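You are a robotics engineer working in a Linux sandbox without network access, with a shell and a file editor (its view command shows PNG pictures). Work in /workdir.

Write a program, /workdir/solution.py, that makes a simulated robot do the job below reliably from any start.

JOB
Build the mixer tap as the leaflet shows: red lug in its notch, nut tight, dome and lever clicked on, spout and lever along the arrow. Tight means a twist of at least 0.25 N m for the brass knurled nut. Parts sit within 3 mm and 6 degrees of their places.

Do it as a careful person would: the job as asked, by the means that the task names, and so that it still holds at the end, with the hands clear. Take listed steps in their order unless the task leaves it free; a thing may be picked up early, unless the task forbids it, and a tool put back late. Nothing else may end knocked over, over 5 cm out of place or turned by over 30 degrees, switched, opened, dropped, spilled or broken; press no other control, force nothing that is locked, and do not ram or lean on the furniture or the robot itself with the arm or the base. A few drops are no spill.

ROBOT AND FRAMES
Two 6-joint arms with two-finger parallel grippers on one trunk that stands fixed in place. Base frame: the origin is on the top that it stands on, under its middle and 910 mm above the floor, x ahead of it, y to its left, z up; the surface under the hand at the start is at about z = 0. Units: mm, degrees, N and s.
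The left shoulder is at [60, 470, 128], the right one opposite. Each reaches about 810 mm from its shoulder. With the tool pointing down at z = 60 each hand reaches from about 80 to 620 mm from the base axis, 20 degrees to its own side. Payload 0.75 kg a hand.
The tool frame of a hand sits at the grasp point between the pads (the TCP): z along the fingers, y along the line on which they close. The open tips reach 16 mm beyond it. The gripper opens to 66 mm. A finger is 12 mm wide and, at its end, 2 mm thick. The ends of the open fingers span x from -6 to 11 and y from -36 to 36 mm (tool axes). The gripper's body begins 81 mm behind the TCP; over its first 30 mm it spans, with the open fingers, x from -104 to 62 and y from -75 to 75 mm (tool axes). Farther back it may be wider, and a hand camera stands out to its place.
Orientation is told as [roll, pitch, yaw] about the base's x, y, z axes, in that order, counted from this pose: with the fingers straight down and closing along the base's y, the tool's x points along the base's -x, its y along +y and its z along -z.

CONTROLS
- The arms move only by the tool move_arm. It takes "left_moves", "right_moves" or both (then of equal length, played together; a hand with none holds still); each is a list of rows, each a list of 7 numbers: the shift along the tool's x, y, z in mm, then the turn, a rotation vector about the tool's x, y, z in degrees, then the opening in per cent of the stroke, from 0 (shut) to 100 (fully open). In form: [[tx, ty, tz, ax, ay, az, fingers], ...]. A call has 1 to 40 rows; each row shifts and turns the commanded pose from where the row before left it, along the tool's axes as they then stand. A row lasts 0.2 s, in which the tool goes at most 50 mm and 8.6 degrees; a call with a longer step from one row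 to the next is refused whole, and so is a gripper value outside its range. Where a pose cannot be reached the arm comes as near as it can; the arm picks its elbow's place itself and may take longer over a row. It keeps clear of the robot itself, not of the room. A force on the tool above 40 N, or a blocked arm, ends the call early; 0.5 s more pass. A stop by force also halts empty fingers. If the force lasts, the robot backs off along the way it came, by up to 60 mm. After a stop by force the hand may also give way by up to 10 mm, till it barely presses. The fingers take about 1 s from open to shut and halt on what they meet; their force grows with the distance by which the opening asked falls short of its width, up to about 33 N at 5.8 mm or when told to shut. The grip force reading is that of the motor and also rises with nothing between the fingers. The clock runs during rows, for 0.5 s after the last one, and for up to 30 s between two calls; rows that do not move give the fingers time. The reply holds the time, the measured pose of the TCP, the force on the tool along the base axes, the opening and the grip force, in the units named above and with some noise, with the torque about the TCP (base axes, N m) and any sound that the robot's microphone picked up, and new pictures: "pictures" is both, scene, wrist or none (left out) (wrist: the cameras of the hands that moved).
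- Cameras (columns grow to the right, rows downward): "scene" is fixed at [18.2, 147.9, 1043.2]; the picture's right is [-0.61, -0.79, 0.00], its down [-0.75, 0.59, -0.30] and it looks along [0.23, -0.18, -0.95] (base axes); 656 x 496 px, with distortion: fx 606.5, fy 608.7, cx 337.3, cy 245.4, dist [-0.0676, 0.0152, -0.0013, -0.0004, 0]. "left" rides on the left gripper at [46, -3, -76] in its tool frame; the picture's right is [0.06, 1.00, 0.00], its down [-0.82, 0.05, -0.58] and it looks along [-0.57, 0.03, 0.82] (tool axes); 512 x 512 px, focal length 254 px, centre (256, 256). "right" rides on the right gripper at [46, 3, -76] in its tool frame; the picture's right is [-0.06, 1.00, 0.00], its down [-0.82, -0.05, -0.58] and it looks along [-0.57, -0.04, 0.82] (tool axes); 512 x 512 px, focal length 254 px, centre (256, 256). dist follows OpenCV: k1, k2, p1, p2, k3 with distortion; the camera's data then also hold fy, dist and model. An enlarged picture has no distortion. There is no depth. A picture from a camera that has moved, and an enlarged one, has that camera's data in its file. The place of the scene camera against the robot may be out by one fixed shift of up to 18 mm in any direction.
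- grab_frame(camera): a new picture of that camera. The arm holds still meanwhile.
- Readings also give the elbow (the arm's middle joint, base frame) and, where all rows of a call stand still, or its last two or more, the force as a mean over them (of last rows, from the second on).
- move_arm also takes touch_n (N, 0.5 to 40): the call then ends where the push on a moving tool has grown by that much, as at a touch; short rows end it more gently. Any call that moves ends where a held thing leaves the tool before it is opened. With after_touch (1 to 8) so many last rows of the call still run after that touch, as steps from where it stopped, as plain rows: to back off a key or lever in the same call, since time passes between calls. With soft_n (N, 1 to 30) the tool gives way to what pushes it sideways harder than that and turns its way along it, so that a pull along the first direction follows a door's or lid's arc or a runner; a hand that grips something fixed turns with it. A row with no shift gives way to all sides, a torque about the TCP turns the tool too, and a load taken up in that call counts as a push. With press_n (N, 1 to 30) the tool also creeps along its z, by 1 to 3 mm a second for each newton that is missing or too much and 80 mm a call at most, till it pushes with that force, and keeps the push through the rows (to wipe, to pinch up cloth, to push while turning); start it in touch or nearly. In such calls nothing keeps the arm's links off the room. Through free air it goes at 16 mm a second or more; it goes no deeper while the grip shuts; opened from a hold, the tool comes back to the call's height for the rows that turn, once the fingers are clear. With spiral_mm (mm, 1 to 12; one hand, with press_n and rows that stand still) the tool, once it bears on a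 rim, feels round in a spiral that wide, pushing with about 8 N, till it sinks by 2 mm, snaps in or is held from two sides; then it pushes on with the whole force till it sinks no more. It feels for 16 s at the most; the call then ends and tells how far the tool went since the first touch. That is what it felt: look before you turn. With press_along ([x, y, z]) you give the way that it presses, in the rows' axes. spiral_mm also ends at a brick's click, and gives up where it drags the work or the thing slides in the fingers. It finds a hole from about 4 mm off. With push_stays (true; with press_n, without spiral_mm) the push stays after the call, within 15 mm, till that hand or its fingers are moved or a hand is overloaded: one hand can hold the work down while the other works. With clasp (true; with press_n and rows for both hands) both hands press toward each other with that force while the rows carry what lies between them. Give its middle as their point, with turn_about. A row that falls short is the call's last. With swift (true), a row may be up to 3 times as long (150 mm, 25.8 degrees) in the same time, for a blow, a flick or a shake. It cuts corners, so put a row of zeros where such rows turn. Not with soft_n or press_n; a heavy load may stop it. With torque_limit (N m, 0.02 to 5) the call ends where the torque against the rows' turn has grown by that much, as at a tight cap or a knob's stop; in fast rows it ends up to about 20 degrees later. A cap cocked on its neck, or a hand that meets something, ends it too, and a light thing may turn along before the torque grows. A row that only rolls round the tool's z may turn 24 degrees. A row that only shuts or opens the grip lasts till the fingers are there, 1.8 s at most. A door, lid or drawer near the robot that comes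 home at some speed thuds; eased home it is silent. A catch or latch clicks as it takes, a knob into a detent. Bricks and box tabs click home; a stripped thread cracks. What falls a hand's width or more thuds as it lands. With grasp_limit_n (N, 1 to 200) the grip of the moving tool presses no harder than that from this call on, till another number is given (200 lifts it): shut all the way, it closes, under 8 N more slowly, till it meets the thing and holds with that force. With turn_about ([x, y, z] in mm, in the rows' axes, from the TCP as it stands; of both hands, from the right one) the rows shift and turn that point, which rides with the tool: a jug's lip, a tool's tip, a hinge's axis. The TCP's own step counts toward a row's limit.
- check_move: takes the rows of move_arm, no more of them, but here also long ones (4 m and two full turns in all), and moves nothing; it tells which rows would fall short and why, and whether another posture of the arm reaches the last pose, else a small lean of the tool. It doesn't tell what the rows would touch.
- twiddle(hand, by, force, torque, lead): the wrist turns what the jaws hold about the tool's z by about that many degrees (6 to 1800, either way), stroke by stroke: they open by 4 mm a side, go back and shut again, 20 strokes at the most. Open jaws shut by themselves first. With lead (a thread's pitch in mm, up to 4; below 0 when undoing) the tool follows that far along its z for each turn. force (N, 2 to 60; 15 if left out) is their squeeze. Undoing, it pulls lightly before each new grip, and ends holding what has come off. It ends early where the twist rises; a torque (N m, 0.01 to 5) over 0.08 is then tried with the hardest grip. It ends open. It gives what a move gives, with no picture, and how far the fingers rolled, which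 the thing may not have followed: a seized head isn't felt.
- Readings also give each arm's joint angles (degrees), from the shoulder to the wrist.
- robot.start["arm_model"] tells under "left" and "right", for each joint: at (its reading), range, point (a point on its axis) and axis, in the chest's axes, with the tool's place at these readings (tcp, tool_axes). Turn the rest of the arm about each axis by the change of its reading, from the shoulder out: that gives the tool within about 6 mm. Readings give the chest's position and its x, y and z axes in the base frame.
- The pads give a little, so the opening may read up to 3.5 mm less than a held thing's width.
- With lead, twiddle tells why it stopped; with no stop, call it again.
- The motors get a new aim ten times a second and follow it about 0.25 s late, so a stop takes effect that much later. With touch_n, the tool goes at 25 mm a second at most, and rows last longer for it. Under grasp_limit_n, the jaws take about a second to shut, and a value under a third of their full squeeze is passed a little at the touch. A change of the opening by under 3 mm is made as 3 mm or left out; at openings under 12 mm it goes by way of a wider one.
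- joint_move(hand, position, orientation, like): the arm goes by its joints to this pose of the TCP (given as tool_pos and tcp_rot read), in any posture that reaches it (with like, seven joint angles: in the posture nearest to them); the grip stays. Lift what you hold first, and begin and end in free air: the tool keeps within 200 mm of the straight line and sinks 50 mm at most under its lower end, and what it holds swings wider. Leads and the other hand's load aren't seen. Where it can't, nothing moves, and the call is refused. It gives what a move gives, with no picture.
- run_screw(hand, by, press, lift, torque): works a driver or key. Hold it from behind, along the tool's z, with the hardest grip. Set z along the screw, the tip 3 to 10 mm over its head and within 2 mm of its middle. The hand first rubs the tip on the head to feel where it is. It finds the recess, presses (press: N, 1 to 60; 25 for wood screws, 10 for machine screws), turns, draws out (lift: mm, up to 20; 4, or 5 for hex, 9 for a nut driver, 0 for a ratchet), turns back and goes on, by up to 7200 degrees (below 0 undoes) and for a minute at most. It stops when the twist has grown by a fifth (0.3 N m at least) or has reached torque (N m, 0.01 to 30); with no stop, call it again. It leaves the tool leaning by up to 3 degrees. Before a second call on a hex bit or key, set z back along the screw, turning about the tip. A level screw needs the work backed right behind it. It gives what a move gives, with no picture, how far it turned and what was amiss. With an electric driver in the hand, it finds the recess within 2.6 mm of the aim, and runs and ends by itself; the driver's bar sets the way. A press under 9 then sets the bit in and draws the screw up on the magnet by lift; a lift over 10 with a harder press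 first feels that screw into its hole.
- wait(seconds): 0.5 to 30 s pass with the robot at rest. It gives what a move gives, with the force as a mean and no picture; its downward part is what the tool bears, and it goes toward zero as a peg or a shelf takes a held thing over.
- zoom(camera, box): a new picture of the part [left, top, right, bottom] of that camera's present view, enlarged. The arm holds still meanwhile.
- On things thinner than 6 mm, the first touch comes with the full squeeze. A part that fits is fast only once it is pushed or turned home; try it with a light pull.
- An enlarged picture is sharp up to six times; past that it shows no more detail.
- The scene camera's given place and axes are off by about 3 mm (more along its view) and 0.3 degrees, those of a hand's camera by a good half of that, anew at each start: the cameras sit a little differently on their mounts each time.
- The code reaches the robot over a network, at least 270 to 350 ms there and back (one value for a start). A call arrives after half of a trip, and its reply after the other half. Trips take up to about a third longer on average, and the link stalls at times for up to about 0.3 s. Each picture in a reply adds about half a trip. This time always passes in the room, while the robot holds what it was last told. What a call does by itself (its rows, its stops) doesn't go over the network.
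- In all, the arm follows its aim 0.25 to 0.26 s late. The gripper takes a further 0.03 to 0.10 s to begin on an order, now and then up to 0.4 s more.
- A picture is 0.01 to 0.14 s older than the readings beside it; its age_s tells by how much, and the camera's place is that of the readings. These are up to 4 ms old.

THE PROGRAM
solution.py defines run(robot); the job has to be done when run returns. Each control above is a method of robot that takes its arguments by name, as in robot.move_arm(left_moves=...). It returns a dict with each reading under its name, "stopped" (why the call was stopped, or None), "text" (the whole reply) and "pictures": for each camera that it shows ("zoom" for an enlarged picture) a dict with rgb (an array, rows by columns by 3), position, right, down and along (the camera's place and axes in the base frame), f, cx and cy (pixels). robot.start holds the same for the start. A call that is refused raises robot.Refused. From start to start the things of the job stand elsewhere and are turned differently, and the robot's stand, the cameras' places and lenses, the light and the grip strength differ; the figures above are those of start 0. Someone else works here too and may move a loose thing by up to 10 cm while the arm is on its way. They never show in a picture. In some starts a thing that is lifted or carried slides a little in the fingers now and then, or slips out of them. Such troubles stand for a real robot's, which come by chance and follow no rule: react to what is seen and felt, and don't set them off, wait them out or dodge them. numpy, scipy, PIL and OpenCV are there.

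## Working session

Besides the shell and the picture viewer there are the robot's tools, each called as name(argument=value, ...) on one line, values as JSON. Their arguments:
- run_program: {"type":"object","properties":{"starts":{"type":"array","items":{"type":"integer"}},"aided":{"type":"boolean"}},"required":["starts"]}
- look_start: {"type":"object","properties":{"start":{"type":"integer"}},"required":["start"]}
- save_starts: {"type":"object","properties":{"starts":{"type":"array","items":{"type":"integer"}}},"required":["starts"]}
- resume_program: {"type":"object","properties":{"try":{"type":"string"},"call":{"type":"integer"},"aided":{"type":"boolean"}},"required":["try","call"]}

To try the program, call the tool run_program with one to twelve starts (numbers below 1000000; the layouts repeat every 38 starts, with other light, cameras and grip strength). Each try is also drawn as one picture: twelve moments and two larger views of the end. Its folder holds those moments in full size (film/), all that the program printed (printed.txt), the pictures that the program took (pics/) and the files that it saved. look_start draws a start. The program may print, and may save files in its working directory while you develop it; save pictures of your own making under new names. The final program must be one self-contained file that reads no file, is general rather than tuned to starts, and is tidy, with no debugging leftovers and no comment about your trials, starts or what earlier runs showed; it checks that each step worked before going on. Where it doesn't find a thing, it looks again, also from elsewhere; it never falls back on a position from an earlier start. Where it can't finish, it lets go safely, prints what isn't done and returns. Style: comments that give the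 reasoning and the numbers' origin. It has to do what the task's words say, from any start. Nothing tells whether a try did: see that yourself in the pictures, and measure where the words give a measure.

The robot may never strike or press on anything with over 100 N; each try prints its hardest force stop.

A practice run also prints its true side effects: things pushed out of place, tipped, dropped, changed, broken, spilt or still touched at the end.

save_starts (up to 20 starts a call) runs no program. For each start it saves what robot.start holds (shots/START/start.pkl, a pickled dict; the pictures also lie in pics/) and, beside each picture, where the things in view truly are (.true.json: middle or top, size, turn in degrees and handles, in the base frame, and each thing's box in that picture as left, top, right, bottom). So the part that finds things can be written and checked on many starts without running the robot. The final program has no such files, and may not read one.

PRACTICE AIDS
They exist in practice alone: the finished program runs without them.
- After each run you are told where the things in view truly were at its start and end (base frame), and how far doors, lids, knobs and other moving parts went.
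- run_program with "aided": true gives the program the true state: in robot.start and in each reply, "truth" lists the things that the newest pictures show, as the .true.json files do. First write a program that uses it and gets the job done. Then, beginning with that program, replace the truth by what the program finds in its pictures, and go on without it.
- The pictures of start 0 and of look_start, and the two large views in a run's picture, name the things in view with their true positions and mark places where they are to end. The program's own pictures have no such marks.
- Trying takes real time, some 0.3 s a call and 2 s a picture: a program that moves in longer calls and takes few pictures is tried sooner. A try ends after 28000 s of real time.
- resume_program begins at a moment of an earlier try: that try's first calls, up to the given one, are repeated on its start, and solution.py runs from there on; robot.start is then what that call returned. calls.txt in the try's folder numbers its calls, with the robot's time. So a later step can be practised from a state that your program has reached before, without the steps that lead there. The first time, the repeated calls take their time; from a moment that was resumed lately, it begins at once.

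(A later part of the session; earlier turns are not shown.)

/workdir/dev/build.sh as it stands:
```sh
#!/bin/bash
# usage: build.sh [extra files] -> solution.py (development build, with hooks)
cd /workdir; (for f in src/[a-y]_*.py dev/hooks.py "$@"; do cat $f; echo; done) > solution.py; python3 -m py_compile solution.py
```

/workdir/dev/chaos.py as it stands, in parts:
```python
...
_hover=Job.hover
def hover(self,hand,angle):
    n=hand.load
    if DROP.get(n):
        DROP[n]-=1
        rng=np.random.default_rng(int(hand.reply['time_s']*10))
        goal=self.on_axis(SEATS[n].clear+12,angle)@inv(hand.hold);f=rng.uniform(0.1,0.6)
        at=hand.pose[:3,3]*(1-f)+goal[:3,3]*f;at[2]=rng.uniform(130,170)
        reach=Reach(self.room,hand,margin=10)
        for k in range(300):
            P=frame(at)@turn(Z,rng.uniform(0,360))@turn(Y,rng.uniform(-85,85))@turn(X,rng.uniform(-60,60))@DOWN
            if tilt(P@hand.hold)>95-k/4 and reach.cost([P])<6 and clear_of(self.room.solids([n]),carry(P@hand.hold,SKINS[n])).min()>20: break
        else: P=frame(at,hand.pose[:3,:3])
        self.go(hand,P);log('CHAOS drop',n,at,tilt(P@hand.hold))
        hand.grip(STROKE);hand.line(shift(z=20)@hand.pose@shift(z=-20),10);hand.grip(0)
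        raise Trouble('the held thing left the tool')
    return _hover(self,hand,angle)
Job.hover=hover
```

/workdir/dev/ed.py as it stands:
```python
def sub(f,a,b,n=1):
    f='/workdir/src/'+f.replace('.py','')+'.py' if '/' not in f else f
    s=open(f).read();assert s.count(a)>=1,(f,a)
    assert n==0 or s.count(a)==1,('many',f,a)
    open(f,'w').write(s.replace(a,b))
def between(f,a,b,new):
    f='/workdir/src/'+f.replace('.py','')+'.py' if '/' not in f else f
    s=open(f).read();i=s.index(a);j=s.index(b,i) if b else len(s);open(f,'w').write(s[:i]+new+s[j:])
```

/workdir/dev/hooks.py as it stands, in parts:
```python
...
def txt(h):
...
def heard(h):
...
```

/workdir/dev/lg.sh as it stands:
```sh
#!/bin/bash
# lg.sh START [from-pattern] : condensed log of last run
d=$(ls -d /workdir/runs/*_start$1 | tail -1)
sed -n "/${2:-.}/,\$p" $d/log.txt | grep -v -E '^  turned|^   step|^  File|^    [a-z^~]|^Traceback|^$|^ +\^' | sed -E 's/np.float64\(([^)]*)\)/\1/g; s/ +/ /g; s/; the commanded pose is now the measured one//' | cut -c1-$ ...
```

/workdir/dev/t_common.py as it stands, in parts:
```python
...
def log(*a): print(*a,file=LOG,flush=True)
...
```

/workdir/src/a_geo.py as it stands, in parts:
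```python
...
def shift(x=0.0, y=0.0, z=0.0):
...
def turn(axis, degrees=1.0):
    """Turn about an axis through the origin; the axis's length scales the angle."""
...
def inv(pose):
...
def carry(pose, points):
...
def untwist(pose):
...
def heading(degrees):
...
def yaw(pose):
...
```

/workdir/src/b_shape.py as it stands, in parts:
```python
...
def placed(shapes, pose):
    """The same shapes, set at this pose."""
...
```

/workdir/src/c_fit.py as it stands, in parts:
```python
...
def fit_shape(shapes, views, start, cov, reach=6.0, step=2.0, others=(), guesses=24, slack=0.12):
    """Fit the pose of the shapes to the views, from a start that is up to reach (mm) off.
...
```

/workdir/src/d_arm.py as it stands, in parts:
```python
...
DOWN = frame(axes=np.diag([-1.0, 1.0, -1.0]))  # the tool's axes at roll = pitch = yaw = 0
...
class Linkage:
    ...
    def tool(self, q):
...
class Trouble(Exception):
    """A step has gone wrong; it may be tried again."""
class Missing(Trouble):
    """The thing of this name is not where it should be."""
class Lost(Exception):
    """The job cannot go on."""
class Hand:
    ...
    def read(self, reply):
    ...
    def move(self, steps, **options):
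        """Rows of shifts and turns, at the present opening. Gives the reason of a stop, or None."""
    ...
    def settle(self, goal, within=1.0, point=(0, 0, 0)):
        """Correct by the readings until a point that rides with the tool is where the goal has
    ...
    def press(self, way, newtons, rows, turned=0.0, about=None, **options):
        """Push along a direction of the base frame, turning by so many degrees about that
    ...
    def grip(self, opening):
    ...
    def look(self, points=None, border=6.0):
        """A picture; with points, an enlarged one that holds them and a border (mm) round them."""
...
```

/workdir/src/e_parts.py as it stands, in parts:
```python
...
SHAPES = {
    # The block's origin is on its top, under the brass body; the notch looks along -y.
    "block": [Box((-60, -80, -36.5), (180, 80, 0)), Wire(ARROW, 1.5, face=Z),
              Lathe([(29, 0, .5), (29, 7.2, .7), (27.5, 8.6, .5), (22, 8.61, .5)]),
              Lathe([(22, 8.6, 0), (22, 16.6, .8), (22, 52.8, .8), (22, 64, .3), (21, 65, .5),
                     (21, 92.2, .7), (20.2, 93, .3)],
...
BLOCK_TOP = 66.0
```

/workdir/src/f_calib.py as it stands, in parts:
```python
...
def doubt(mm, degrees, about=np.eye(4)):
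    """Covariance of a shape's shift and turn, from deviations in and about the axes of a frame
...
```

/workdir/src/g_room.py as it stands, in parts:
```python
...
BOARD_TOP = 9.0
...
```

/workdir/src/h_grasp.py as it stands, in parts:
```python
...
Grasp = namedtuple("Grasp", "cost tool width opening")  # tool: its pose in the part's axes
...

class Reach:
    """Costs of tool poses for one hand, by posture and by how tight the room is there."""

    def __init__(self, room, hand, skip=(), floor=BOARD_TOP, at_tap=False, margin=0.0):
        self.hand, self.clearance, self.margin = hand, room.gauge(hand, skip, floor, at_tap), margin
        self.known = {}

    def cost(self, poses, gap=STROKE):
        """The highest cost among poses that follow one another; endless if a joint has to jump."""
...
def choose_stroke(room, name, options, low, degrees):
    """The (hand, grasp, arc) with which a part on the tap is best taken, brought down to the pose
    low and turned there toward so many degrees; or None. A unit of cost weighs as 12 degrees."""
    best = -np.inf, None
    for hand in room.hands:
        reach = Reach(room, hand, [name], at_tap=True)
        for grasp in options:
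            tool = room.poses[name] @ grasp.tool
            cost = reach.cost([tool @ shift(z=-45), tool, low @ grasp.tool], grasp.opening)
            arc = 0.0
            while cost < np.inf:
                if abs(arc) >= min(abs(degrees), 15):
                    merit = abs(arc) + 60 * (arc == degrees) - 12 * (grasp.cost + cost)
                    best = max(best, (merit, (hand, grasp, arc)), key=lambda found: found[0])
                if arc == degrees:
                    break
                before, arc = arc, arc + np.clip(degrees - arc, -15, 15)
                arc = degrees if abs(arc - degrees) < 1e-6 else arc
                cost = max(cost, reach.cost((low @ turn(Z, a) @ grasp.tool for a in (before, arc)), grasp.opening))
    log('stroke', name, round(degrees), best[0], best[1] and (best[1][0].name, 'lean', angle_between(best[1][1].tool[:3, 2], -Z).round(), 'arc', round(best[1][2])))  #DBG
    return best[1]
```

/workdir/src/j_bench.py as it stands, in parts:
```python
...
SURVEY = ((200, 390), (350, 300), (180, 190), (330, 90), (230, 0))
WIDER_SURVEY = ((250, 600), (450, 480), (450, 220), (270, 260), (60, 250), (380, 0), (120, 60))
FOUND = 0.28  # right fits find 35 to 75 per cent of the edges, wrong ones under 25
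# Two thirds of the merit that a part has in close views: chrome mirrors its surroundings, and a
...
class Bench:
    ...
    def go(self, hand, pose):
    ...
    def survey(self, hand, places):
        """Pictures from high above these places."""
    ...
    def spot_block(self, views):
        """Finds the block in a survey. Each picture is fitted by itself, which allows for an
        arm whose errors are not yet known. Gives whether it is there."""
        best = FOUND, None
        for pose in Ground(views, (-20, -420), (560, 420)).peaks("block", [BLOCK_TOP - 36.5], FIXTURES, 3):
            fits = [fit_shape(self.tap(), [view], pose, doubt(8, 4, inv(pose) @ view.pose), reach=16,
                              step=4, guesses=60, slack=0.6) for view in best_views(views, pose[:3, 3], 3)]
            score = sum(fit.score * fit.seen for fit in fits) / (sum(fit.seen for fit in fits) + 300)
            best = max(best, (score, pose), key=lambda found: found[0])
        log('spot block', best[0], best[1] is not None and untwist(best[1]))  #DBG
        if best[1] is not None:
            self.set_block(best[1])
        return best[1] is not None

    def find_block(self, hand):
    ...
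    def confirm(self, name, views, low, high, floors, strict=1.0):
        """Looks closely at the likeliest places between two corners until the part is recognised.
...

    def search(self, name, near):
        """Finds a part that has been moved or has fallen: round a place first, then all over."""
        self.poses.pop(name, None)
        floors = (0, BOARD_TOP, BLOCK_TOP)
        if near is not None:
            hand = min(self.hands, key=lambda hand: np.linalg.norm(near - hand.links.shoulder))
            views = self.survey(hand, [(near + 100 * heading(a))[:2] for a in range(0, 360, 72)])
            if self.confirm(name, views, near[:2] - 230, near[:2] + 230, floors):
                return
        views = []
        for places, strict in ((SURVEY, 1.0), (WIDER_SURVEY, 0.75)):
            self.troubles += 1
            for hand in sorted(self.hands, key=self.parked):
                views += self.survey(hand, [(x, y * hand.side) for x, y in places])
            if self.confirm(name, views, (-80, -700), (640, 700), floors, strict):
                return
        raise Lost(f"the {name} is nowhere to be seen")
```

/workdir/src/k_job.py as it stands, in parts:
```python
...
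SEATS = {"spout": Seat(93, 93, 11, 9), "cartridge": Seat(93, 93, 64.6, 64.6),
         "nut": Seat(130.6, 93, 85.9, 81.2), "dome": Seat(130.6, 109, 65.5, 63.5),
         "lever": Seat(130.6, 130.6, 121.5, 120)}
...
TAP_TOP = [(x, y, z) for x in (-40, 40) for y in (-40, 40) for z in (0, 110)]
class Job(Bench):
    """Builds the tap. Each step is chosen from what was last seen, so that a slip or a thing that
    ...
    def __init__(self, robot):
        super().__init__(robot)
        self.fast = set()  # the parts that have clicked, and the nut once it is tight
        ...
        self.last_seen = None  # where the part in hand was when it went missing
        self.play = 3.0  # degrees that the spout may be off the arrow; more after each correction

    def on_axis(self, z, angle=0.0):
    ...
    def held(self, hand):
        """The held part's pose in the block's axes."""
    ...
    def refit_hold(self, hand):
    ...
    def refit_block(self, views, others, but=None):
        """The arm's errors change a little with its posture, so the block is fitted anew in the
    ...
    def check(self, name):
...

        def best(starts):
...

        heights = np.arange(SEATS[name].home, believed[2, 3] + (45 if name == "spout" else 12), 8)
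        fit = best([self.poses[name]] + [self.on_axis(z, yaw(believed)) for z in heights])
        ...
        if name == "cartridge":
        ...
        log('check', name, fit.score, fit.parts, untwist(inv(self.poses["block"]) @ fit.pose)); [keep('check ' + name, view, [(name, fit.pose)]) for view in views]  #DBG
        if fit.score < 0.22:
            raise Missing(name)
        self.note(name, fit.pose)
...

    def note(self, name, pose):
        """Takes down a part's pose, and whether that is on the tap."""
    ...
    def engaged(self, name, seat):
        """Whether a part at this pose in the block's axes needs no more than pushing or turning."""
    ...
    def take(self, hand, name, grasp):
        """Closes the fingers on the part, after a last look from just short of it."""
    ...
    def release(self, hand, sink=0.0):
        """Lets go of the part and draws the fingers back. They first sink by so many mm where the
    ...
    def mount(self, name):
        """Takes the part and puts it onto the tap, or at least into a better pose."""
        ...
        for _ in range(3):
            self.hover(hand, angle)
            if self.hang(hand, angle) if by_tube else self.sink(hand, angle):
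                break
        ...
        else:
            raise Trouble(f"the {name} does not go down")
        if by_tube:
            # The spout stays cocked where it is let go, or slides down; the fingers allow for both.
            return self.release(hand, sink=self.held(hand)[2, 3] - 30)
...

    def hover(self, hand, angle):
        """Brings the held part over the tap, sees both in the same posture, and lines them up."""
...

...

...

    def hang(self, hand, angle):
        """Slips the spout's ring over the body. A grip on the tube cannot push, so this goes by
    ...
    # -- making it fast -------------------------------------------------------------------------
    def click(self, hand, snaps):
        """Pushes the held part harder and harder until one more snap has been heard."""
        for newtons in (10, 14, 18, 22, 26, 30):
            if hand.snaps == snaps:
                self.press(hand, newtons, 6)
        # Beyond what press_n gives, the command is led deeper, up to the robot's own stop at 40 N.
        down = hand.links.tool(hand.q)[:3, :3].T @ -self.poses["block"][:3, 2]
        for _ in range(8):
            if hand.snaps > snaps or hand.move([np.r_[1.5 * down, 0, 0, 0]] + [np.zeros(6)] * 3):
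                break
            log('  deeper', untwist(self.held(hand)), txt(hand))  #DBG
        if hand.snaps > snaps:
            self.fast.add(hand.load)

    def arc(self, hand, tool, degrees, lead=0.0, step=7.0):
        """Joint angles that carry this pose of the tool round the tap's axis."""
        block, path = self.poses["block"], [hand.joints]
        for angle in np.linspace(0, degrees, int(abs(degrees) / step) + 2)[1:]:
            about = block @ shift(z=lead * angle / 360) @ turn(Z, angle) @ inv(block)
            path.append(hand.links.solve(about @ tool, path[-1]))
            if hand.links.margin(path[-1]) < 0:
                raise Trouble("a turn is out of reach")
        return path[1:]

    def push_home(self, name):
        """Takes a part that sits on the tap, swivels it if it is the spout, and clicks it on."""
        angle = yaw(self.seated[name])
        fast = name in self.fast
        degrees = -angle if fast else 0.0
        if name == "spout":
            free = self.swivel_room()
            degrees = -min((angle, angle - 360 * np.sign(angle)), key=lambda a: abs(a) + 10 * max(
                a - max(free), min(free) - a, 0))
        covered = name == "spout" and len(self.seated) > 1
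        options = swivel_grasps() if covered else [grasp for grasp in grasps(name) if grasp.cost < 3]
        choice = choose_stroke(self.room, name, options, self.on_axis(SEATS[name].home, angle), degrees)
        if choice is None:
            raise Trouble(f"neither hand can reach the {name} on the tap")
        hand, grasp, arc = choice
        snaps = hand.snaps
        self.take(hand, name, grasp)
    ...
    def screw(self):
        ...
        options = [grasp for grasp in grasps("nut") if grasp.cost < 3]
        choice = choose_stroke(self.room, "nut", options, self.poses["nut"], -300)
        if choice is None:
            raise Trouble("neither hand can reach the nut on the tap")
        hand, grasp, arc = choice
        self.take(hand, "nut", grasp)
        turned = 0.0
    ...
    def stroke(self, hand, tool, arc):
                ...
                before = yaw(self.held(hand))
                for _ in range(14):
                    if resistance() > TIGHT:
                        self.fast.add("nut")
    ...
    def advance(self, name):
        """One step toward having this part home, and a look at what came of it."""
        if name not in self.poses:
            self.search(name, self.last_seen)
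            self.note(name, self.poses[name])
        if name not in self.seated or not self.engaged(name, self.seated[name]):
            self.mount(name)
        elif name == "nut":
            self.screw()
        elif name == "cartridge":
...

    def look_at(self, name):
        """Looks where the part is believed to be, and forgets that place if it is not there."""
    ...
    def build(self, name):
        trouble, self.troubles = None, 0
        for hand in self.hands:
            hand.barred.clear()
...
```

```bash
cd /workdir; python3 - <<'E'
exec(open('/workdir/dev/ed.py').read())
# --- tube grasp: look at the block from a little way back
sub('k_job','''            self.hover(hand, angle)
            if self.hang''','''            self.hover(hand, angle, by_tube)
            if self.hang''')
sub('k_job','''        else:
            raise Trouble(f"the {name} does not go down")
        if by_tube:''','''        else:
            hand.barred.append(hand.pose)  # another grasp or heading is chosen next
            raise Trouble(f"the {name} does not go down")
        if by_tube:''')
between('k_job','    def hover(self, hand, angle):','    def hang(','''    def hover(self, hand, angle, by_tube):
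        """Brings the held part over the tap, sees both in the same posture, and lines them up. With
        a grip on the spout's tube a finger hides the tap, which is then seen from a way back."""
        seat = SEATS[hand.load]

        def aim(z):
            return self.on_axis(z, angle) @ inv(hand.hold)

        def see_block():
            view = hand.look(carry(self.poses["block"], TAP_TOP), 5)
            self.refit_block([view], placed(SHAPES[hand.load], hand.pose @ hand.hold))

        if by_tube:
            above, reach = aim(seat.clear + 25), Reach(self.room, hand)
            spots = [shift(*above[:2, :3] @ (x, 0, z)) @ above
                     for x, z in ((-110, -70), (-76, -68), (-110, -20), (-40, -100), (-50, -45))]
            for spot in [spot for spot in spots if reach.cost([spot], hand.gap) < 12][:1]:
                self.go(hand, spot)
                see_block()
        self.go(hand, aim(seat.clear + 12))
        for _ in range(3):
            self.refit_hold(hand)
            if not by_tube:
                see_block()
            off = np.hypot(*self.held(hand)[:2, 3])
            hand.settle(aim(seat.clear + 7), 1.2, hand.hold[:3, 3])
            if off < 6:
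                break
        hand.settle(aim(seat.meets + 3), 0.8, hand.hold[:3, 3])
        log(' above', untwist(self.held(hand)), txt(hand))  #DBG

''')
# --- click
between('k_job','    def click(self, hand, snaps):','    def arc(','''    def click(self, hand, snaps):
        """Pushes the part harder and harder until one more snap has been heard. The pads slide
        down chrome from about 20 N on; then the fingertips on its top get their turn."""
        name, start, hardest = hand.load, self.held(hand), 0.0
        tips = hand.grasp.width == hand.grasp.opening
        down = hand.links.tool(hand.q)[:3, :3].T @ -self.poses["block"][:3, 2]
        for newtons in range(10, 66, 4):
            if hand.snaps > snaps or self.held(hand)[2, 3] < start[2, 3] - 7:  # a click takes 2 mm
                break
            if newtons <= 30:
                self.press(hand, newtons, 6)
            # Beyond what press_n gives, the command is led deeper, up to the robot's stop at 40 N.
            elif hand.move([np.r_[1.5 * down, 0, 0, 0]] + [np.zeros(6)] * 3):
                hardest = 40
                break
            hardest = max(hardest, hand.force[2])
            log('  click', newtons, untwist(self.held(hand)), txt(hand))  #DBG
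        # What bears all that the robot can push has clicked before, or stands too high in the next look.
        if hand.snaps > snaps or tips and hardest > 34:
            self.fast.add(name)
        self.by_tips = name not in self.fast and not tips
        if self.held(hand)[2, 3] < SEATS[name].home - 3:
            hand.hold = inv(hand.pose) @ self.on_axis(SEATS[name].home, yaw(start))

    def push_top(self, name):
        """Clicks a part on with the fingertips."""
        self.by_tips = False
        hand, grasp, _ = choose_stroke(self.room, name, tip_grasps(name), self.poses[name], 0)
        snaps = hand.snaps
        self.take(hand, name, grasp)
        del self.seated[name]
        self.press(hand, 6, 8)
        hand.hold = inv(hand.pose) @ self.poses[name]
        self.click(hand, snaps)
        self.press(hand, 1, 8)
        self.release(hand)

''')
sub('k_job','''        self.play = 3.0''','''        self.by_tips = False  # whether a grip has just failed to click the part on
        self.play = 3.0''')
sub('k_job','''        hand.grip(0)
        log(' shut\'''','''        hand.grip(0 if grasp.width < grasp.opening else grasp.opening)
        log(' shut\'''')
sub('k_job','''        choice = choose_stroke(self.room, name, options, self.on_axis(SEATS[name].home, angle), degrees)
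        if choice is None:
            raise Trouble(f"neither hand can reach the {name} on the tap")
        hand, grasp, arc = choice
''','''        hand, grasp, arc = choose_stroke(self.room, name, options, self.on_axis(SEATS[name].home, angle), degrees)
''')
sub('k_job','''        choice = choose_stroke(self.room, "nut", options, self.poses["nut"], -300)
        if choice is None:
            raise Trouble("neither hand can reach the nut on the tap")
        hand, grasp, arc = choice
''','''        hand, grasp, arc = choose_stroke(self.room, "nut", options, self.poses["nut"], -300)
''')
sub('h_grasp','''toward so many degrees; or None. A unit''','''toward so many degrees. A unit''')
sub('h_grasp','''#DBG
    return best[1]''','''#DBG
    if best[1] is None:
        raise Trouble(f"neither hand can reach the {name} on the tap")
    return best[1]''')
sub('h_grasp','''class Reach:''','''def tip_grasps(name):
    """No grip: the fingertips 4 mm over the part's top, on the middle of its rim."""
    top, opening = {"spout": (54, 48), "dome": (54, 37), "lever": (24, 20)}[name]
    return [Grasp((lean / 14) ** 2, shift(z=top + 4) @ turn(Z, azimuth) @ turn(Y, lean) @ DOWN @ shift(-3.4, 0, -16),
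                  opening, opening) for lean in (0, -8, 8, -16, 16, -25, 25, -35) for azimuth in range(0, 360, 15)]


class Reach:''')
# --- advance / find
between('k_job','''        if name not in self.poses:
            self.search(name, self.last_seen)''','''        elif name == "nut":''','''        if name not in self.poses:
            return self.find(name)
        if name not in self.seated or not self.engaged(name, self.seated[name]):
            self.mount(name)
        elif self.by_tips and (name != "spout" or abs(yaw(self.seated[name])) < self.play):
            self.push_top(name)
''')
sub('k_job','''    def look_at(self, name):''','''    def find(self, name):
        """Finds a part that has been moved or has fallen: near its last place, on the tap, all over."""
        if self.last_seen is None or not self.search_near(name, self.last_seen):
            self.troubles += 1
            self.note(name, self.on_axis(SEATS[name].rests))
            self.look_at(name)
            if name not in self.poses:
                self.search_all(name)
        self.note(name, self.poses[name])

    def look_at(self, name):''')
between('j_bench','    def search(self, name, near):',None,'''    def search_near(self, name, place):
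        hand = min(self.hands, key=lambda hand: np.linalg.norm(place - hand.links.shoulder))
        views = self.survey(hand, [(place + 100 * heading(a))[:2] for a in range(0, 360, 72)])
        return self.confirm(name, views, place[:2] - 230, place[:2] + 230, FLOORS)

    def search_all(self, name):
        views = []
        for places, strict in ((SURVEY, 1.0), (WIDER_SURVEY, 0.75)):
            self.troubles += 1
            for hand in sorted(self.hands, key=self.parked):
                views += self.survey(hand, [(x, y * hand.side) for x, y in places])
            if self.confirm(name, views, (-80, -700), (640, 700), FLOORS, strict):
                return
        raise Lost(f"the {name} is nowhere to be seen")
''')
sub('j_bench','FOUND = 0.28','FLOORS = (0, BOARD_TOP, BLOCK_TOP)  # what a part may fall onto\nFOUND = 0.28')
sub('k_job','''        if fit.score < 0.22:
            raise Missing(name)''','''        # The spout's ring has the dome's outline, so the dome must show better than the nut under it.
        under = name == "dome" and fit_shape(SHAPES["nut"], views, self.poses["nut"], doubt(1.5, 1.5), reach=3,
                                             others=placed(SHAPES["block"], self.poses["block"]), slack=0.3).score
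        if fit.score < max(0.25, under):
            raise Missing(name)''')
sub('k_job','''believed[2, 3] + (45 if name == "spout" else 12), 8)''','''max(believed[2, 3], SEATS[name].home) + (45 if name == "spout" else 12), 8)''')
sub('k_job','''        trouble, self.troubles = None, 0
''','''        trouble, self.troubles, self.by_tips, self.last_seen = None, 0, False, None
''')
sub('k_job','range(14):\n            try','range(24):\n            try')
E
sed -i 's/def hover(self,hand,angle):/def hover(self,hand,angle,t):/; s/return _hover(self,hand,angle)/return _hover(self,hand,angle,t)/' dev/chaos.py
cat > dev/tips.py <<'E'
# development only: the grip never clicks, so that the push with the fingertips gets practised
_click=Job.click
def click(self,hand,snaps):
    if hand.grasp.width==hand.grasp.opening or hand.snaps>snaps: return _click(self,hand,snaps)
    log('HOOK: no click by grip');self.by_tips=True
Job.click=click
E
grep -n "search(" src/*.py; dev/build.sh dev/tips.py
```

```text
src/d_arm.py:139:        self.snaps += bool(re.search("heard:.*(snap|click)", reply["text"]))
```

run_program(starts=[52,58,59,60,61,62])

```text
start 52: the program ran to its end; ended at 936 s after 369 calls; force stops 0; side effects: none; picture: runs/028_start52/film.png
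truly, at the start (base frame, mm): tap body block middle [290.0, 28.0, 84.0], turned -180.0 degrees; tap cartridge middle [174.0, 222.0, 42.0], turned -89.0 degrees; swivel spout middle [325.0, -190.0, 30.0], turned 119.0 degrees; brass knurled nut middle [335.0, 261.0, 23.0], turned -65.0 degrees; chrome dome cover middle [153.0, 359.0, 32.0], turned -68.0 degrees; tap lever middle [451.0, 281.0, 28.0], turned -16.0 degrees; tap parts board middle [293.0, 12.0, 40.0], turned -91.0 degrees
truly, at the end (base frame, mm): tap body block middle [293.0, 29.0, 84.0], turned -179.0 degrees; tap cartridge middle [353.0, 31.0, 164.0], turned -179.0 degrees; swivel spout middle [267.0, 29.0, 133.0], turned -180.0 degrees; brass knurled nut middle [353.0, 30.0, 161.0], turned -69.0 degrees; chrome dome cover middle [353.0, 30.0, 157.0], turned 54.0 degrees; tap lever middle [315.0, 29.0, 205.0], turned -180.0 degrees
The tap is built.

start 58: the program ran to its end; ended at 1031 s after 405 calls; force stops 0; side effects: none; picture: runs/028_start58/film.png
truly, at the start (base frame, mm): tap body block middle [244.0, -78.0, 84.0], turned -25.0 degrees; tap cartridge middle [142.0, 128.0, 42.0], turned 135.0 degrees; swivel spout middle [290.0, -338.0, 25.0], turned -50.0 degrees; brass knurled nut middle [274.0, 362.0, 14.0], turned 69.0 degrees; chrome dome cover middle [280.0, 152.0, 36.0], turned -92.0 degrees; tap lever middle [391.0, 364.0, 19.0], turned 173.0 degrees; tap leaflet middle [584.0, -124.0, 133.0], turned -84.0 degrees; tap parts board middle [268.0, -43.0, 40.0], turned -92.0 degrees
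truly, at the end (base frame, mm): tap body block middle [240.0, -79.0, 84.0], turned -23.0 degrees; tap cartridge middle [134.0, 26.0, 27.0], turned 157.0 degrees; swivel spout middle [262.0, -92.0, 133.0], turned -25.0 degrees; brass knurled nut middle [274.0, 362.0, 14.0], turned 69.0 degrees; chrome dome cover middle [280.0, 153.0, 36.0], turned -92.0 degrees; tap lever middle [391.0, 364.0, 19.0], turned 173.0 degrees
Stopped: the cartridge is not home. Not done: cartridge, nut, dome, lever.

start 59: the program ran to its end; ended at 1068 s after 437 calls; force stops 0; side effects: none; picture: runs/028_start59/film.png
truly, at the start (base frame, mm): tap body block middle [246.0, -13.0, 84.0], turned -89.0 degrees; tap cartridge middle [188.0, 145.0, 42.0], turned -91.0 degrees; swivel spout middle [326.0, -229.0, 30.0], turned 89.0 degrees; brass knurled nut middle [219.0, 347.0, 19.0], turned 98.0 degrees; chrome dome cover middle [142.0, 261.0, 36.0], turned -180.0 degrees; tap lever middle [384.0, 367.0, 12.0], turned 127.0 degrees; tap parts board middle [286.0, -13.0, 40.0], turned -89.0 degrees; tap leaflet middle [594.0, -21.0, 133.0], turned -81.0 degrees
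truly, at the end (base frame, mm): tap body block middle [249.0, -17.0, 84.0], turned -91.0 degrees; tap cartridge middle [249.0, 43.0, 164.0], turned -93.0 degrees; swivel spout middle [246.0, -42.0, 133.0], turned -92.0 degrees; chrome dome cover middle [250.0, 43.0, 157.0], turned -166.0 degrees; tap lever middle [249.0, 5.0, 205.0], turned -91.0 degrees
The tap is built.

start 60: the program ran to its end; ended at 1153 s after 464 calls; force stops 0; side effects: none; picture: runs/028_start60/film.png
truly, at the start (base frame, mm): tap body block middle [190.0, 35.0, 84.0], turned 8.0 degrees; tap cartridge middle [84.0, 210.0, 18.0], turned 84.0 degrees; swivel spout middle [209.0, -270.0, 25.0], turned 101.0 degrees; brass knurled nut middle [356.0, 352.0, 19.0], turned 0.0 degrees; chrome dome cover middle [289.0, 195.0, 36.0], turned -98.0 degrees; tap lever middle [228.0, 328.0, 28.0], turned 48.0 degrees; tap parts board middle [256.0, 3.0, 40.0], turned -98.0 degrees; tap leaflet middle [609.0, 24.0, 133.0], turned -102.0 degrees
truly, at the end (base frame, mm): tap body block middle [177.0, 86.0, 80.0], turned -8.0 degrees; tap cartridge middle [113.0, 93.0, 157.0], turned -8.0 degrees; swivel spout middle [200.0, 82.0, 131.0], turned -8.0 degrees; brass knurled nut middle [114.0, 95.0, 154.0], turned -163.0 degrees; chrome dome cover middle [114.0, 95.0, 150.0], turned -121.0 degrees; tap lever middle [149.0, 89.0, 200.0], turned -8.0 degrees
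The tap is built.

start 61: the program ran to its end; ended at 919 s after 380 calls; force stops 0; side effects: none; picture: runs/028_start61/film.png
truly, at the start (base frame, mm): tap body block middle [292.0, -2.0, 84.0], turned -176.0 degrees; tap cartridge middle [167.0, 163.0, 42.0], turned -90.0 degrees; swivel spout middle [296.0, -246.0, 30.0], turned 74.0 degrees; brass knurled nut middle [288.0, 287.0, 23.0], turned 59.0 degrees; chrome dome cover middle [251.0, 153.0, 36.0], turned 126.0 degrees; tap lever middle [393.0, 213.0, 28.0], turned -93.0 degrees; tap parts board middle [308.0, 2.0, 40.0], turned -90.0 degrees; tap leaflet middle [596.0, 54.0, 133.0], turned -96.0 degrees
truly, at the end (base frame, mm): tap body block middle [293.0, 14.0, 84.0], turned -170.0 degrees; tap cartridge middle [353.0, 26.0, 164.0], turned -170.0 degrees; swivel spout middle [268.0, 9.0, 133.0], turned -169.0 degrees; brass knurled nut middle [352.0, 25.0, 161.0], turned 79.0 degrees; chrome dome cover middle [352.0, 25.0, 157.0], turned 131.0 degrees; tap lever middle [315.0, 17.0, 205.0], turned -169.0 degrees
The tap is built.

start 62: the program ran to its end; ended at 1158 s after 494 calls; force stops 0; side effects: none; picture: runs/028_start62/film.png
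truly, at the start (base frame, mm): tap body block middle [284.0, -35.0, 84.0], turned -81.0 degrees; tap cartridge middle [136.0, 67.0, 33.0], turned -81.0 degrees; swivel spout middle [345.0, -298.0, 29.0], turned 100.0 degrees; brass knurled nut middle [209.0, 280.0, 23.0], turned -94.0 degrees; chrome dome cover middle [230.0, 160.0, 36.0], turned -97.0 degrees; tap lever middle [393.0, 352.0, 19.0], turned -43.0 degrees; tap parts board middle [308.0, -41.0, 40.0], turned -89.0 degrees; tap leaflet middle [601.0, -69.0, 133.0], turned -97.0 degrees
truly, at the end (base frame, mm): tap body block middle [292.0, -20.0, 84.0], turned -85.0 degrees; tap cartridge middle [286.0, 40.0, 164.0], turned -85.0 degrees; swivel spout middle [294.0, -45.0, 133.0], turned -85.0 degrees; brass knurled nut middle [287.0, 40.0, 161.0], turned -34.0 degrees; chrome dome cover middle [287.0, 40.0, 157.0], turned -122.0 degrees; tap lever middle [291.0, 2.0, 205.0], turned -85.0 degrees
The tap is built.
```

```bash
cd /workdir; W=160 dev/lg.sh 58 '===== cart' | grep -v recognise | head -90
```

```text
===== cartridge 205.5 493.6
choose cartridge 0.96 ('left', 35.2, 'lean', 10, 'way', 0)
 refit cartridge 0.71 325 1 [ 1.14 -0.43 -0.24 0.11 -0.22 -0.21]
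 shut cartridge t=516.9 gap=33.3 F=[ 0.3 -0.5 -0.4] T=[-0.08 0. 0.02]
 refit cartridge 0.69 300 1 [-0.62 -0.29 0.99 0.2 0.09 0.37]
 !! t=521.6 gap=0.0 F=[ 0.6 -0.5 -2.7] T=[-0.07 0.02 0.03] stopped in row 7 (left hand): the held thing left the tool []
<run_path>.Trouble: stopped in row 7 (left hand): the held thing left the tool
TROUBLE Trouble('stopped in row 7 (left hand): the held thing left the tool')
 red 0.22
inspect cartridge 0.28 0.46 682 mid [135. 26. 26.] tilt 89 yaw -18
 red 0.0
inspect cartridge 0.22 0.22 414 mid [47. 7. 90.] tilt 105 yaw -13
 red 0.0
inspect cartridge 0.06 0.08 384 mid [223. 28. 36.] tilt 27 yaw -170
 red 0.0
inspect cartridge 0.19 0.2 467 mid [260. 46. 76.] tilt 62 yaw 81
 block 0.55 1978 1 top moved [-0. 0.1 0.41] [ 0.06 -0.08 -0.21]
 red 0.37 45.0
check cartridge 0.08 [(0.12, 151), (0.02, 129), (0.08, 172), (0.19, 59), (0.03, 94)] [-1.32 -0.79 66.41 -2.74 -0.25 43.78]
 red 0.37
inspect cartridge 0.58 0.58 662 mid [135. 25. 26.] tilt 90 yaw 156
choose cartridge inf None
choose cartridge aside inf None
<run_path>.Trouble: neither hand can take the cartridge
TROUBLE Trouble('neither hand can take the cartridge')
 red 0.39
inspect cartridge 0.56 0.64 731 mid [135. 26. 27.] tilt 89 yaw 155
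choose cartridge inf None
choose cartridge aside inf None
<run_path>.Trouble: neither hand can take the cartridge
TROUBLE Trouble('neither hand can take the cartridge')
 red 0.36
inspect cartridge 0.65 0.66 677 mid [135. 25. 27.] tilt 89 yaw 155
choose cartridge inf None
choose cartridge aside inf None
<run_path>.Trouble: neither hand can take the cartridge
TROUBLE Trouble('neither hand can take the cartridge')
 red 0.2
inspect cartridge 0.35 0.52 664 mid [135. 26. 26.] tilt 90 yaw -22
choose cartridge inf None
choose cartridge aside inf None
<run_path>.Trouble: neither hand can take the cartridge
TROUBLE Trouble('neither hand can take the cartridge')
 red 0.21
inspect cartridge 0.52 0.6 741 mid [135. 26. 27.] tilt 90 yaw 156
choose cartridge inf None
choose cartridge aside inf None
<run_path>.Trouble: neither hand can take the cartridge
TROUBLE Trouble('neither hand can take the cartridge')
 red 0.4
inspect cartridge 0.39 0.49 706 mid [135. 26. 26.] tilt 90 yaw -21
choose cartridge inf None
choose cartridge aside inf None
<run_path>.Trouble: neither hand can take the cartridge
TROUBLE Trouble('neither hand can take the cartridge')
 red 0.4
inspect cartridge 0.66 0.66 691 mid [135. 26. 27.] tilt 90 yaw 156
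choose cartridge inf None
choose cartridge aside inf None
<run_path>.Trouble: neither hand can take the cartridge
TROUBLE Trouble('neither hand can take the cartridge')
 red 0.38
inspect cartridge 0.56 0.63 716 mid [135. 26. 28.] tilt 90 yaw 156
choose cartridge inf None
choose cartridge aside inf None
<run_path>.Trouble: neither hand can take the cartridge
TROUBLE Trouble('neither hand can take the cartridge')
 red 0.35
inspect cartridge 0.66 0.67 676 mid [135. 25. 27.] tilt 89 yaw 155
choose cartridge inf None
choose cartridge aside inf None
<run_path>.Trouble: neither hand can take the cartridge
TROUBLE Trouble('neither hand can take the cartridge')
 red 0.23
inspect cartridge 0.34 0.54 665 mid [135. 26. 26.] tilt 90 yaw -21
choose cartridge inf None
choose cartridge aside inf None
<run_path>.Trouble: neither hand can take the cartridge
TROUBLE Trouble('neither hand can take the cartridge')
 red 0.25
inspect cartridge 0.35 0.49 688 mid [135. 26. 26.] tilt 89 yaw -20
choose cartridge inf None
choose cartridge aside inf None
<run_path>.Trouble: neither hand can take the cartridge
TROUBLE Trouble('neither hand can take the cartridge')
 red 0.4
inspect cartridge 0.47 0.53 714 mid [135. 26. 26.] tilt 90 yaw 152
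choose cartridge inf None
choose cartridge aside inf None
<run_path>.Trouble: neither hand can take the cartridge
```

View /workdir/runs/028_start58/film.png

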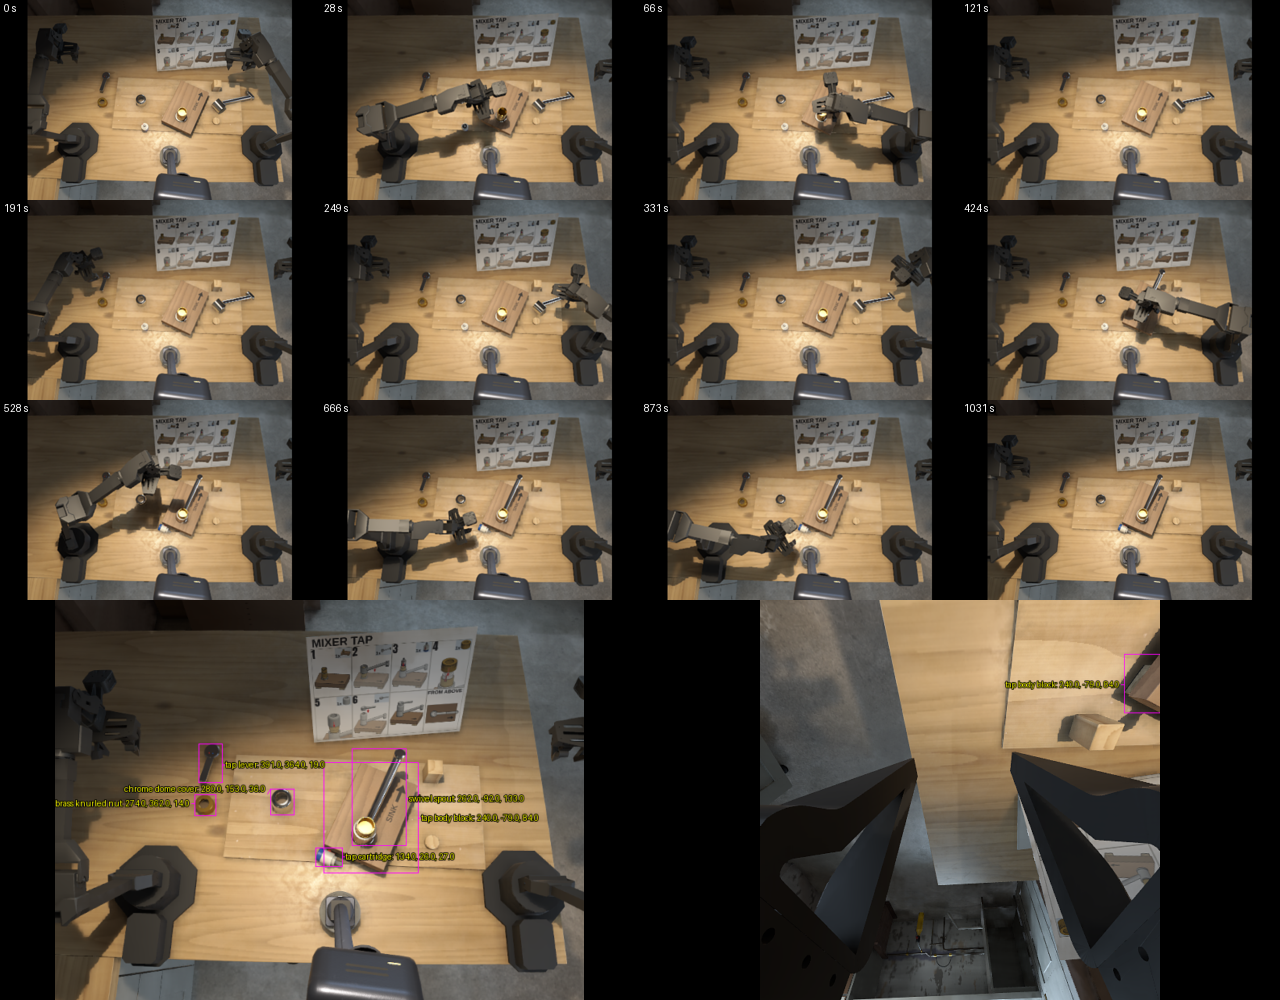

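```bash
cd /workdir; cat dev/plan3.py; head -30 dev/plan.py; python3 dev/showp.py 58 | tr -d "'" | fold -w 200 | tail -8
```

```text
exec(open('/workdir/dev/plan.py').read().split('for s in')[0])
# parts that have come to rest against the block or the robot's foot
rng=np.random.default_rng(int(sys.argv[1]))
for it in range(int(sys.argv[2])):
    s=int(rng.integers(38));r=R();r.start=pickle.load(open(f'/workdir/shots/{s}/start.pkl','rb'));T={NAMES.get(k,k):v for k,v in start_truth(s).items()}
    j=Job(r);OUT.clear();t0=time.time()
    for n in T:
        if n!='board': j.poses[n+"'s room"*(n=='leaflet')]=guess(n,T[n])[0]
    j.poses['post']=frame((*T['board']['centre'][:2],9))@turn(Z,T['board']['yaw'])@shift(202,103) if 'board' in T else shift(392,-212,9)
    n=['cartridge','nut','cartridge','dome','lever'][it%5]
    for m in SEATS:
        if m==n: break
        j.note(m,j.on_axis(SEATS[m].home))
    st=STANCES[n][n=='cartridge':];st=st[int(rng.integers(len(st)))][0]
    while True:
        xy=rng.uniform((50,-280),(440,280));P=shift(*xy)@turn(Z,rng.uniform(0,360))@resting(n,st@turn(Z,rng.uniform(0,360)*(n=='cartridge')),9*(xy[0]>150))
        pts=carry(P,SKINS[n])
        g=[min(clear_of(S,pts+k*Z).min() for k in (0,25)) for S in (j.room.solids([n]),placed(SHAPES['block'],j.poses['block']),FIXTURES)]
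        if g[0]>0 and min(g[1:])<8: break
    j.poses[n]=P;res=[]
    for k in range(4):
        cc,c=choose_grasp(j.room,n,j.ways_home(n),False)
        if cc>12:
            oc,o=choose_grasp(j.room,n,j.ways_aside(n),True)
            if o is not None and (c is None or oc<cc+3 and not k):
                E=o[2].poses[-1];res.append('aside%.0f(%s w%.0f/%.0f t%.0f d%.0f)'%(oc,o[0].name[0],o[1].width,o[1].opening,tilt(E),np.linalg.norm(middle_of(n,E)[:2]-middle_of(n,j.poses[n])[:2])))
                if n=='lever':
                    m=middle_of(n,E)
                    if tilt(E)<50: E=shift(*m[:2])@turn(Z,yaw(E))@resting(n,UPRIGHT,9)
                    elif tilt(E)<125: E=shift(*m[:2])@turn(Z,yaw(E))@resting(n,STANCES[n][2+int((frame_zx((0,0,0),Z,E[:3,0])[:3,1]@E[:3,2])>0)][0],9)
                j.poses[n]=E;continue
        res.append('home%.0f'%cc if c else 'NONE');break
    print(s,n,xy.round(),'t%.0f'%tilt(P),'gaps %.0f %.0f'%tuple(g[1:]),*res,'%.0fs'%(time.time()-t0),flush=True)
exec(open('/workdir/dev/dv.py').read())
import os;os.chdir('/tmp');exec(open('/workdir/dev/hooks.py').read())
OUT=[]
def log(*a): OUT.append(' '.join(str(round(float(x),1) if isinstance(x,(float,np.floating)) else x) for x in a))
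class R: pass
for s in map(int,sys.argv[1:]):
    r=R();r.start=pickle.load(open(f'/workdir/shots/{s}/start.pkl','rb'));T={NAMES.get(k,k):v for k,v in start_truth(s).items()}
    j=Job(r);OUT.clear();t0=time.time()
    for n in T:
        if n!='board': j.poses[n+"'s room"*(n=='leaflet')]=guess(n,T[n])[0]
    j.poses['post']=frame((*T['board']['centre'][:2],9))@turn(Z,T['board']['yaw'])@shift(202,103) if 'board' in T else shift(392,-212,9)
    if T['spout']['tilt']<20: j.poses['post']=j.poses['spout']@shift(NOZZLE)
    for n in SEATS:
        if n in T:
            for P in guess(n,T[n]):
                j.poses[n]=P
                cc,c=choose_grasp(j.room,n,j.ways_home(n),False)
                if cc>12: choose_grasp(j.room,n,j.ways_aside(n),True);continue
                a=yaw(inv(j.poses['block'])@c[2].poses[-1]) if n in HEADED else 0
                if n=='spout' and (abs(a)>1 or c[1].width<30):
                    j.note(n,j.on_axis(60,a));k=choose_stroke(j.room,n,[g for g in grasps(n) if g.cost<3],j.on_axis(11,a),-a);j.seated.pop(n)
        j.note(n,j.on_axis(SEATS[n].home))
        if n=='spout': j.fast.add(n);choose_stroke(j.room,n,swivel_grasps(),j.poses[n],-4)
        if n=='nut': choose_stroke(j.room,n,[g for g in grasps(n) if g.cost<3],j.poses[n],-300)
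    import re
    print(s,f'{time.time()-t0:.0f}s',re.sub(r"np.float64|[(),']|choose |lean |way |ight|eft|\.0\b| 19.4| 54.4| 35.2| 48.7| 55.2| 45\b|tridge|troke",'',' | '.join(OUT)),flush=True)
refit spout), (35, block), (36, block), (37, check spout), (38, check spout), (39, refit spout), (40, block), (41, block), (42, check spout), (43, check spout), (44, refit cartridge), (45, refit cartr
idge), (46, insp cartridge), (47, insp cartridge), (48, insp cartridge), (49, insp cartridge), (50, insp cartridge), (51, insp cartridge), (52, insp cartridge), (53, insp cartridge), (54, block), (55,
 block), (56, check cartridge), (57, check cartridge), (58, insp cartridge), (59, insp cartridge), (60, insp cartridge), (61, insp cartridge), (62, insp cartridge), (63, insp cartridge), (64, insp car
tridge), (65, insp cartridge), (66, insp cartridge), (67, insp cartridge), (68, insp cartridge), (69, insp cartridge), (70, insp cartridge), (71, insp cartridge), (72, insp cartridge), (73, insp cartr
idge), (74, insp cartridge), (75, insp cartridge), (76, insp cartridge), (77, insp cartridge), (78, insp cartridge), (79, insp cartridge), (80, insp cartridge), (81, insp cartridge), (82, insp cartrid
ge), (83, insp cartridge), (84, insp cartridge), (85, insp cartridge), (86, insp cartridge), (87, insp cartridge), (88, insp cartridge), (89, insp cartridge), (90, insp cartridge), (91, insp cartridge
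), (92, insp cartridge), (93, insp cartridge), (94, insp cartridge), (95, insp cartridge), (96, insp cartridge), (97, insp cartridge), (98, insp cartridge), (99, insp cartridge), (100, insp cartridge)
, (101, insp cartridge)]
```

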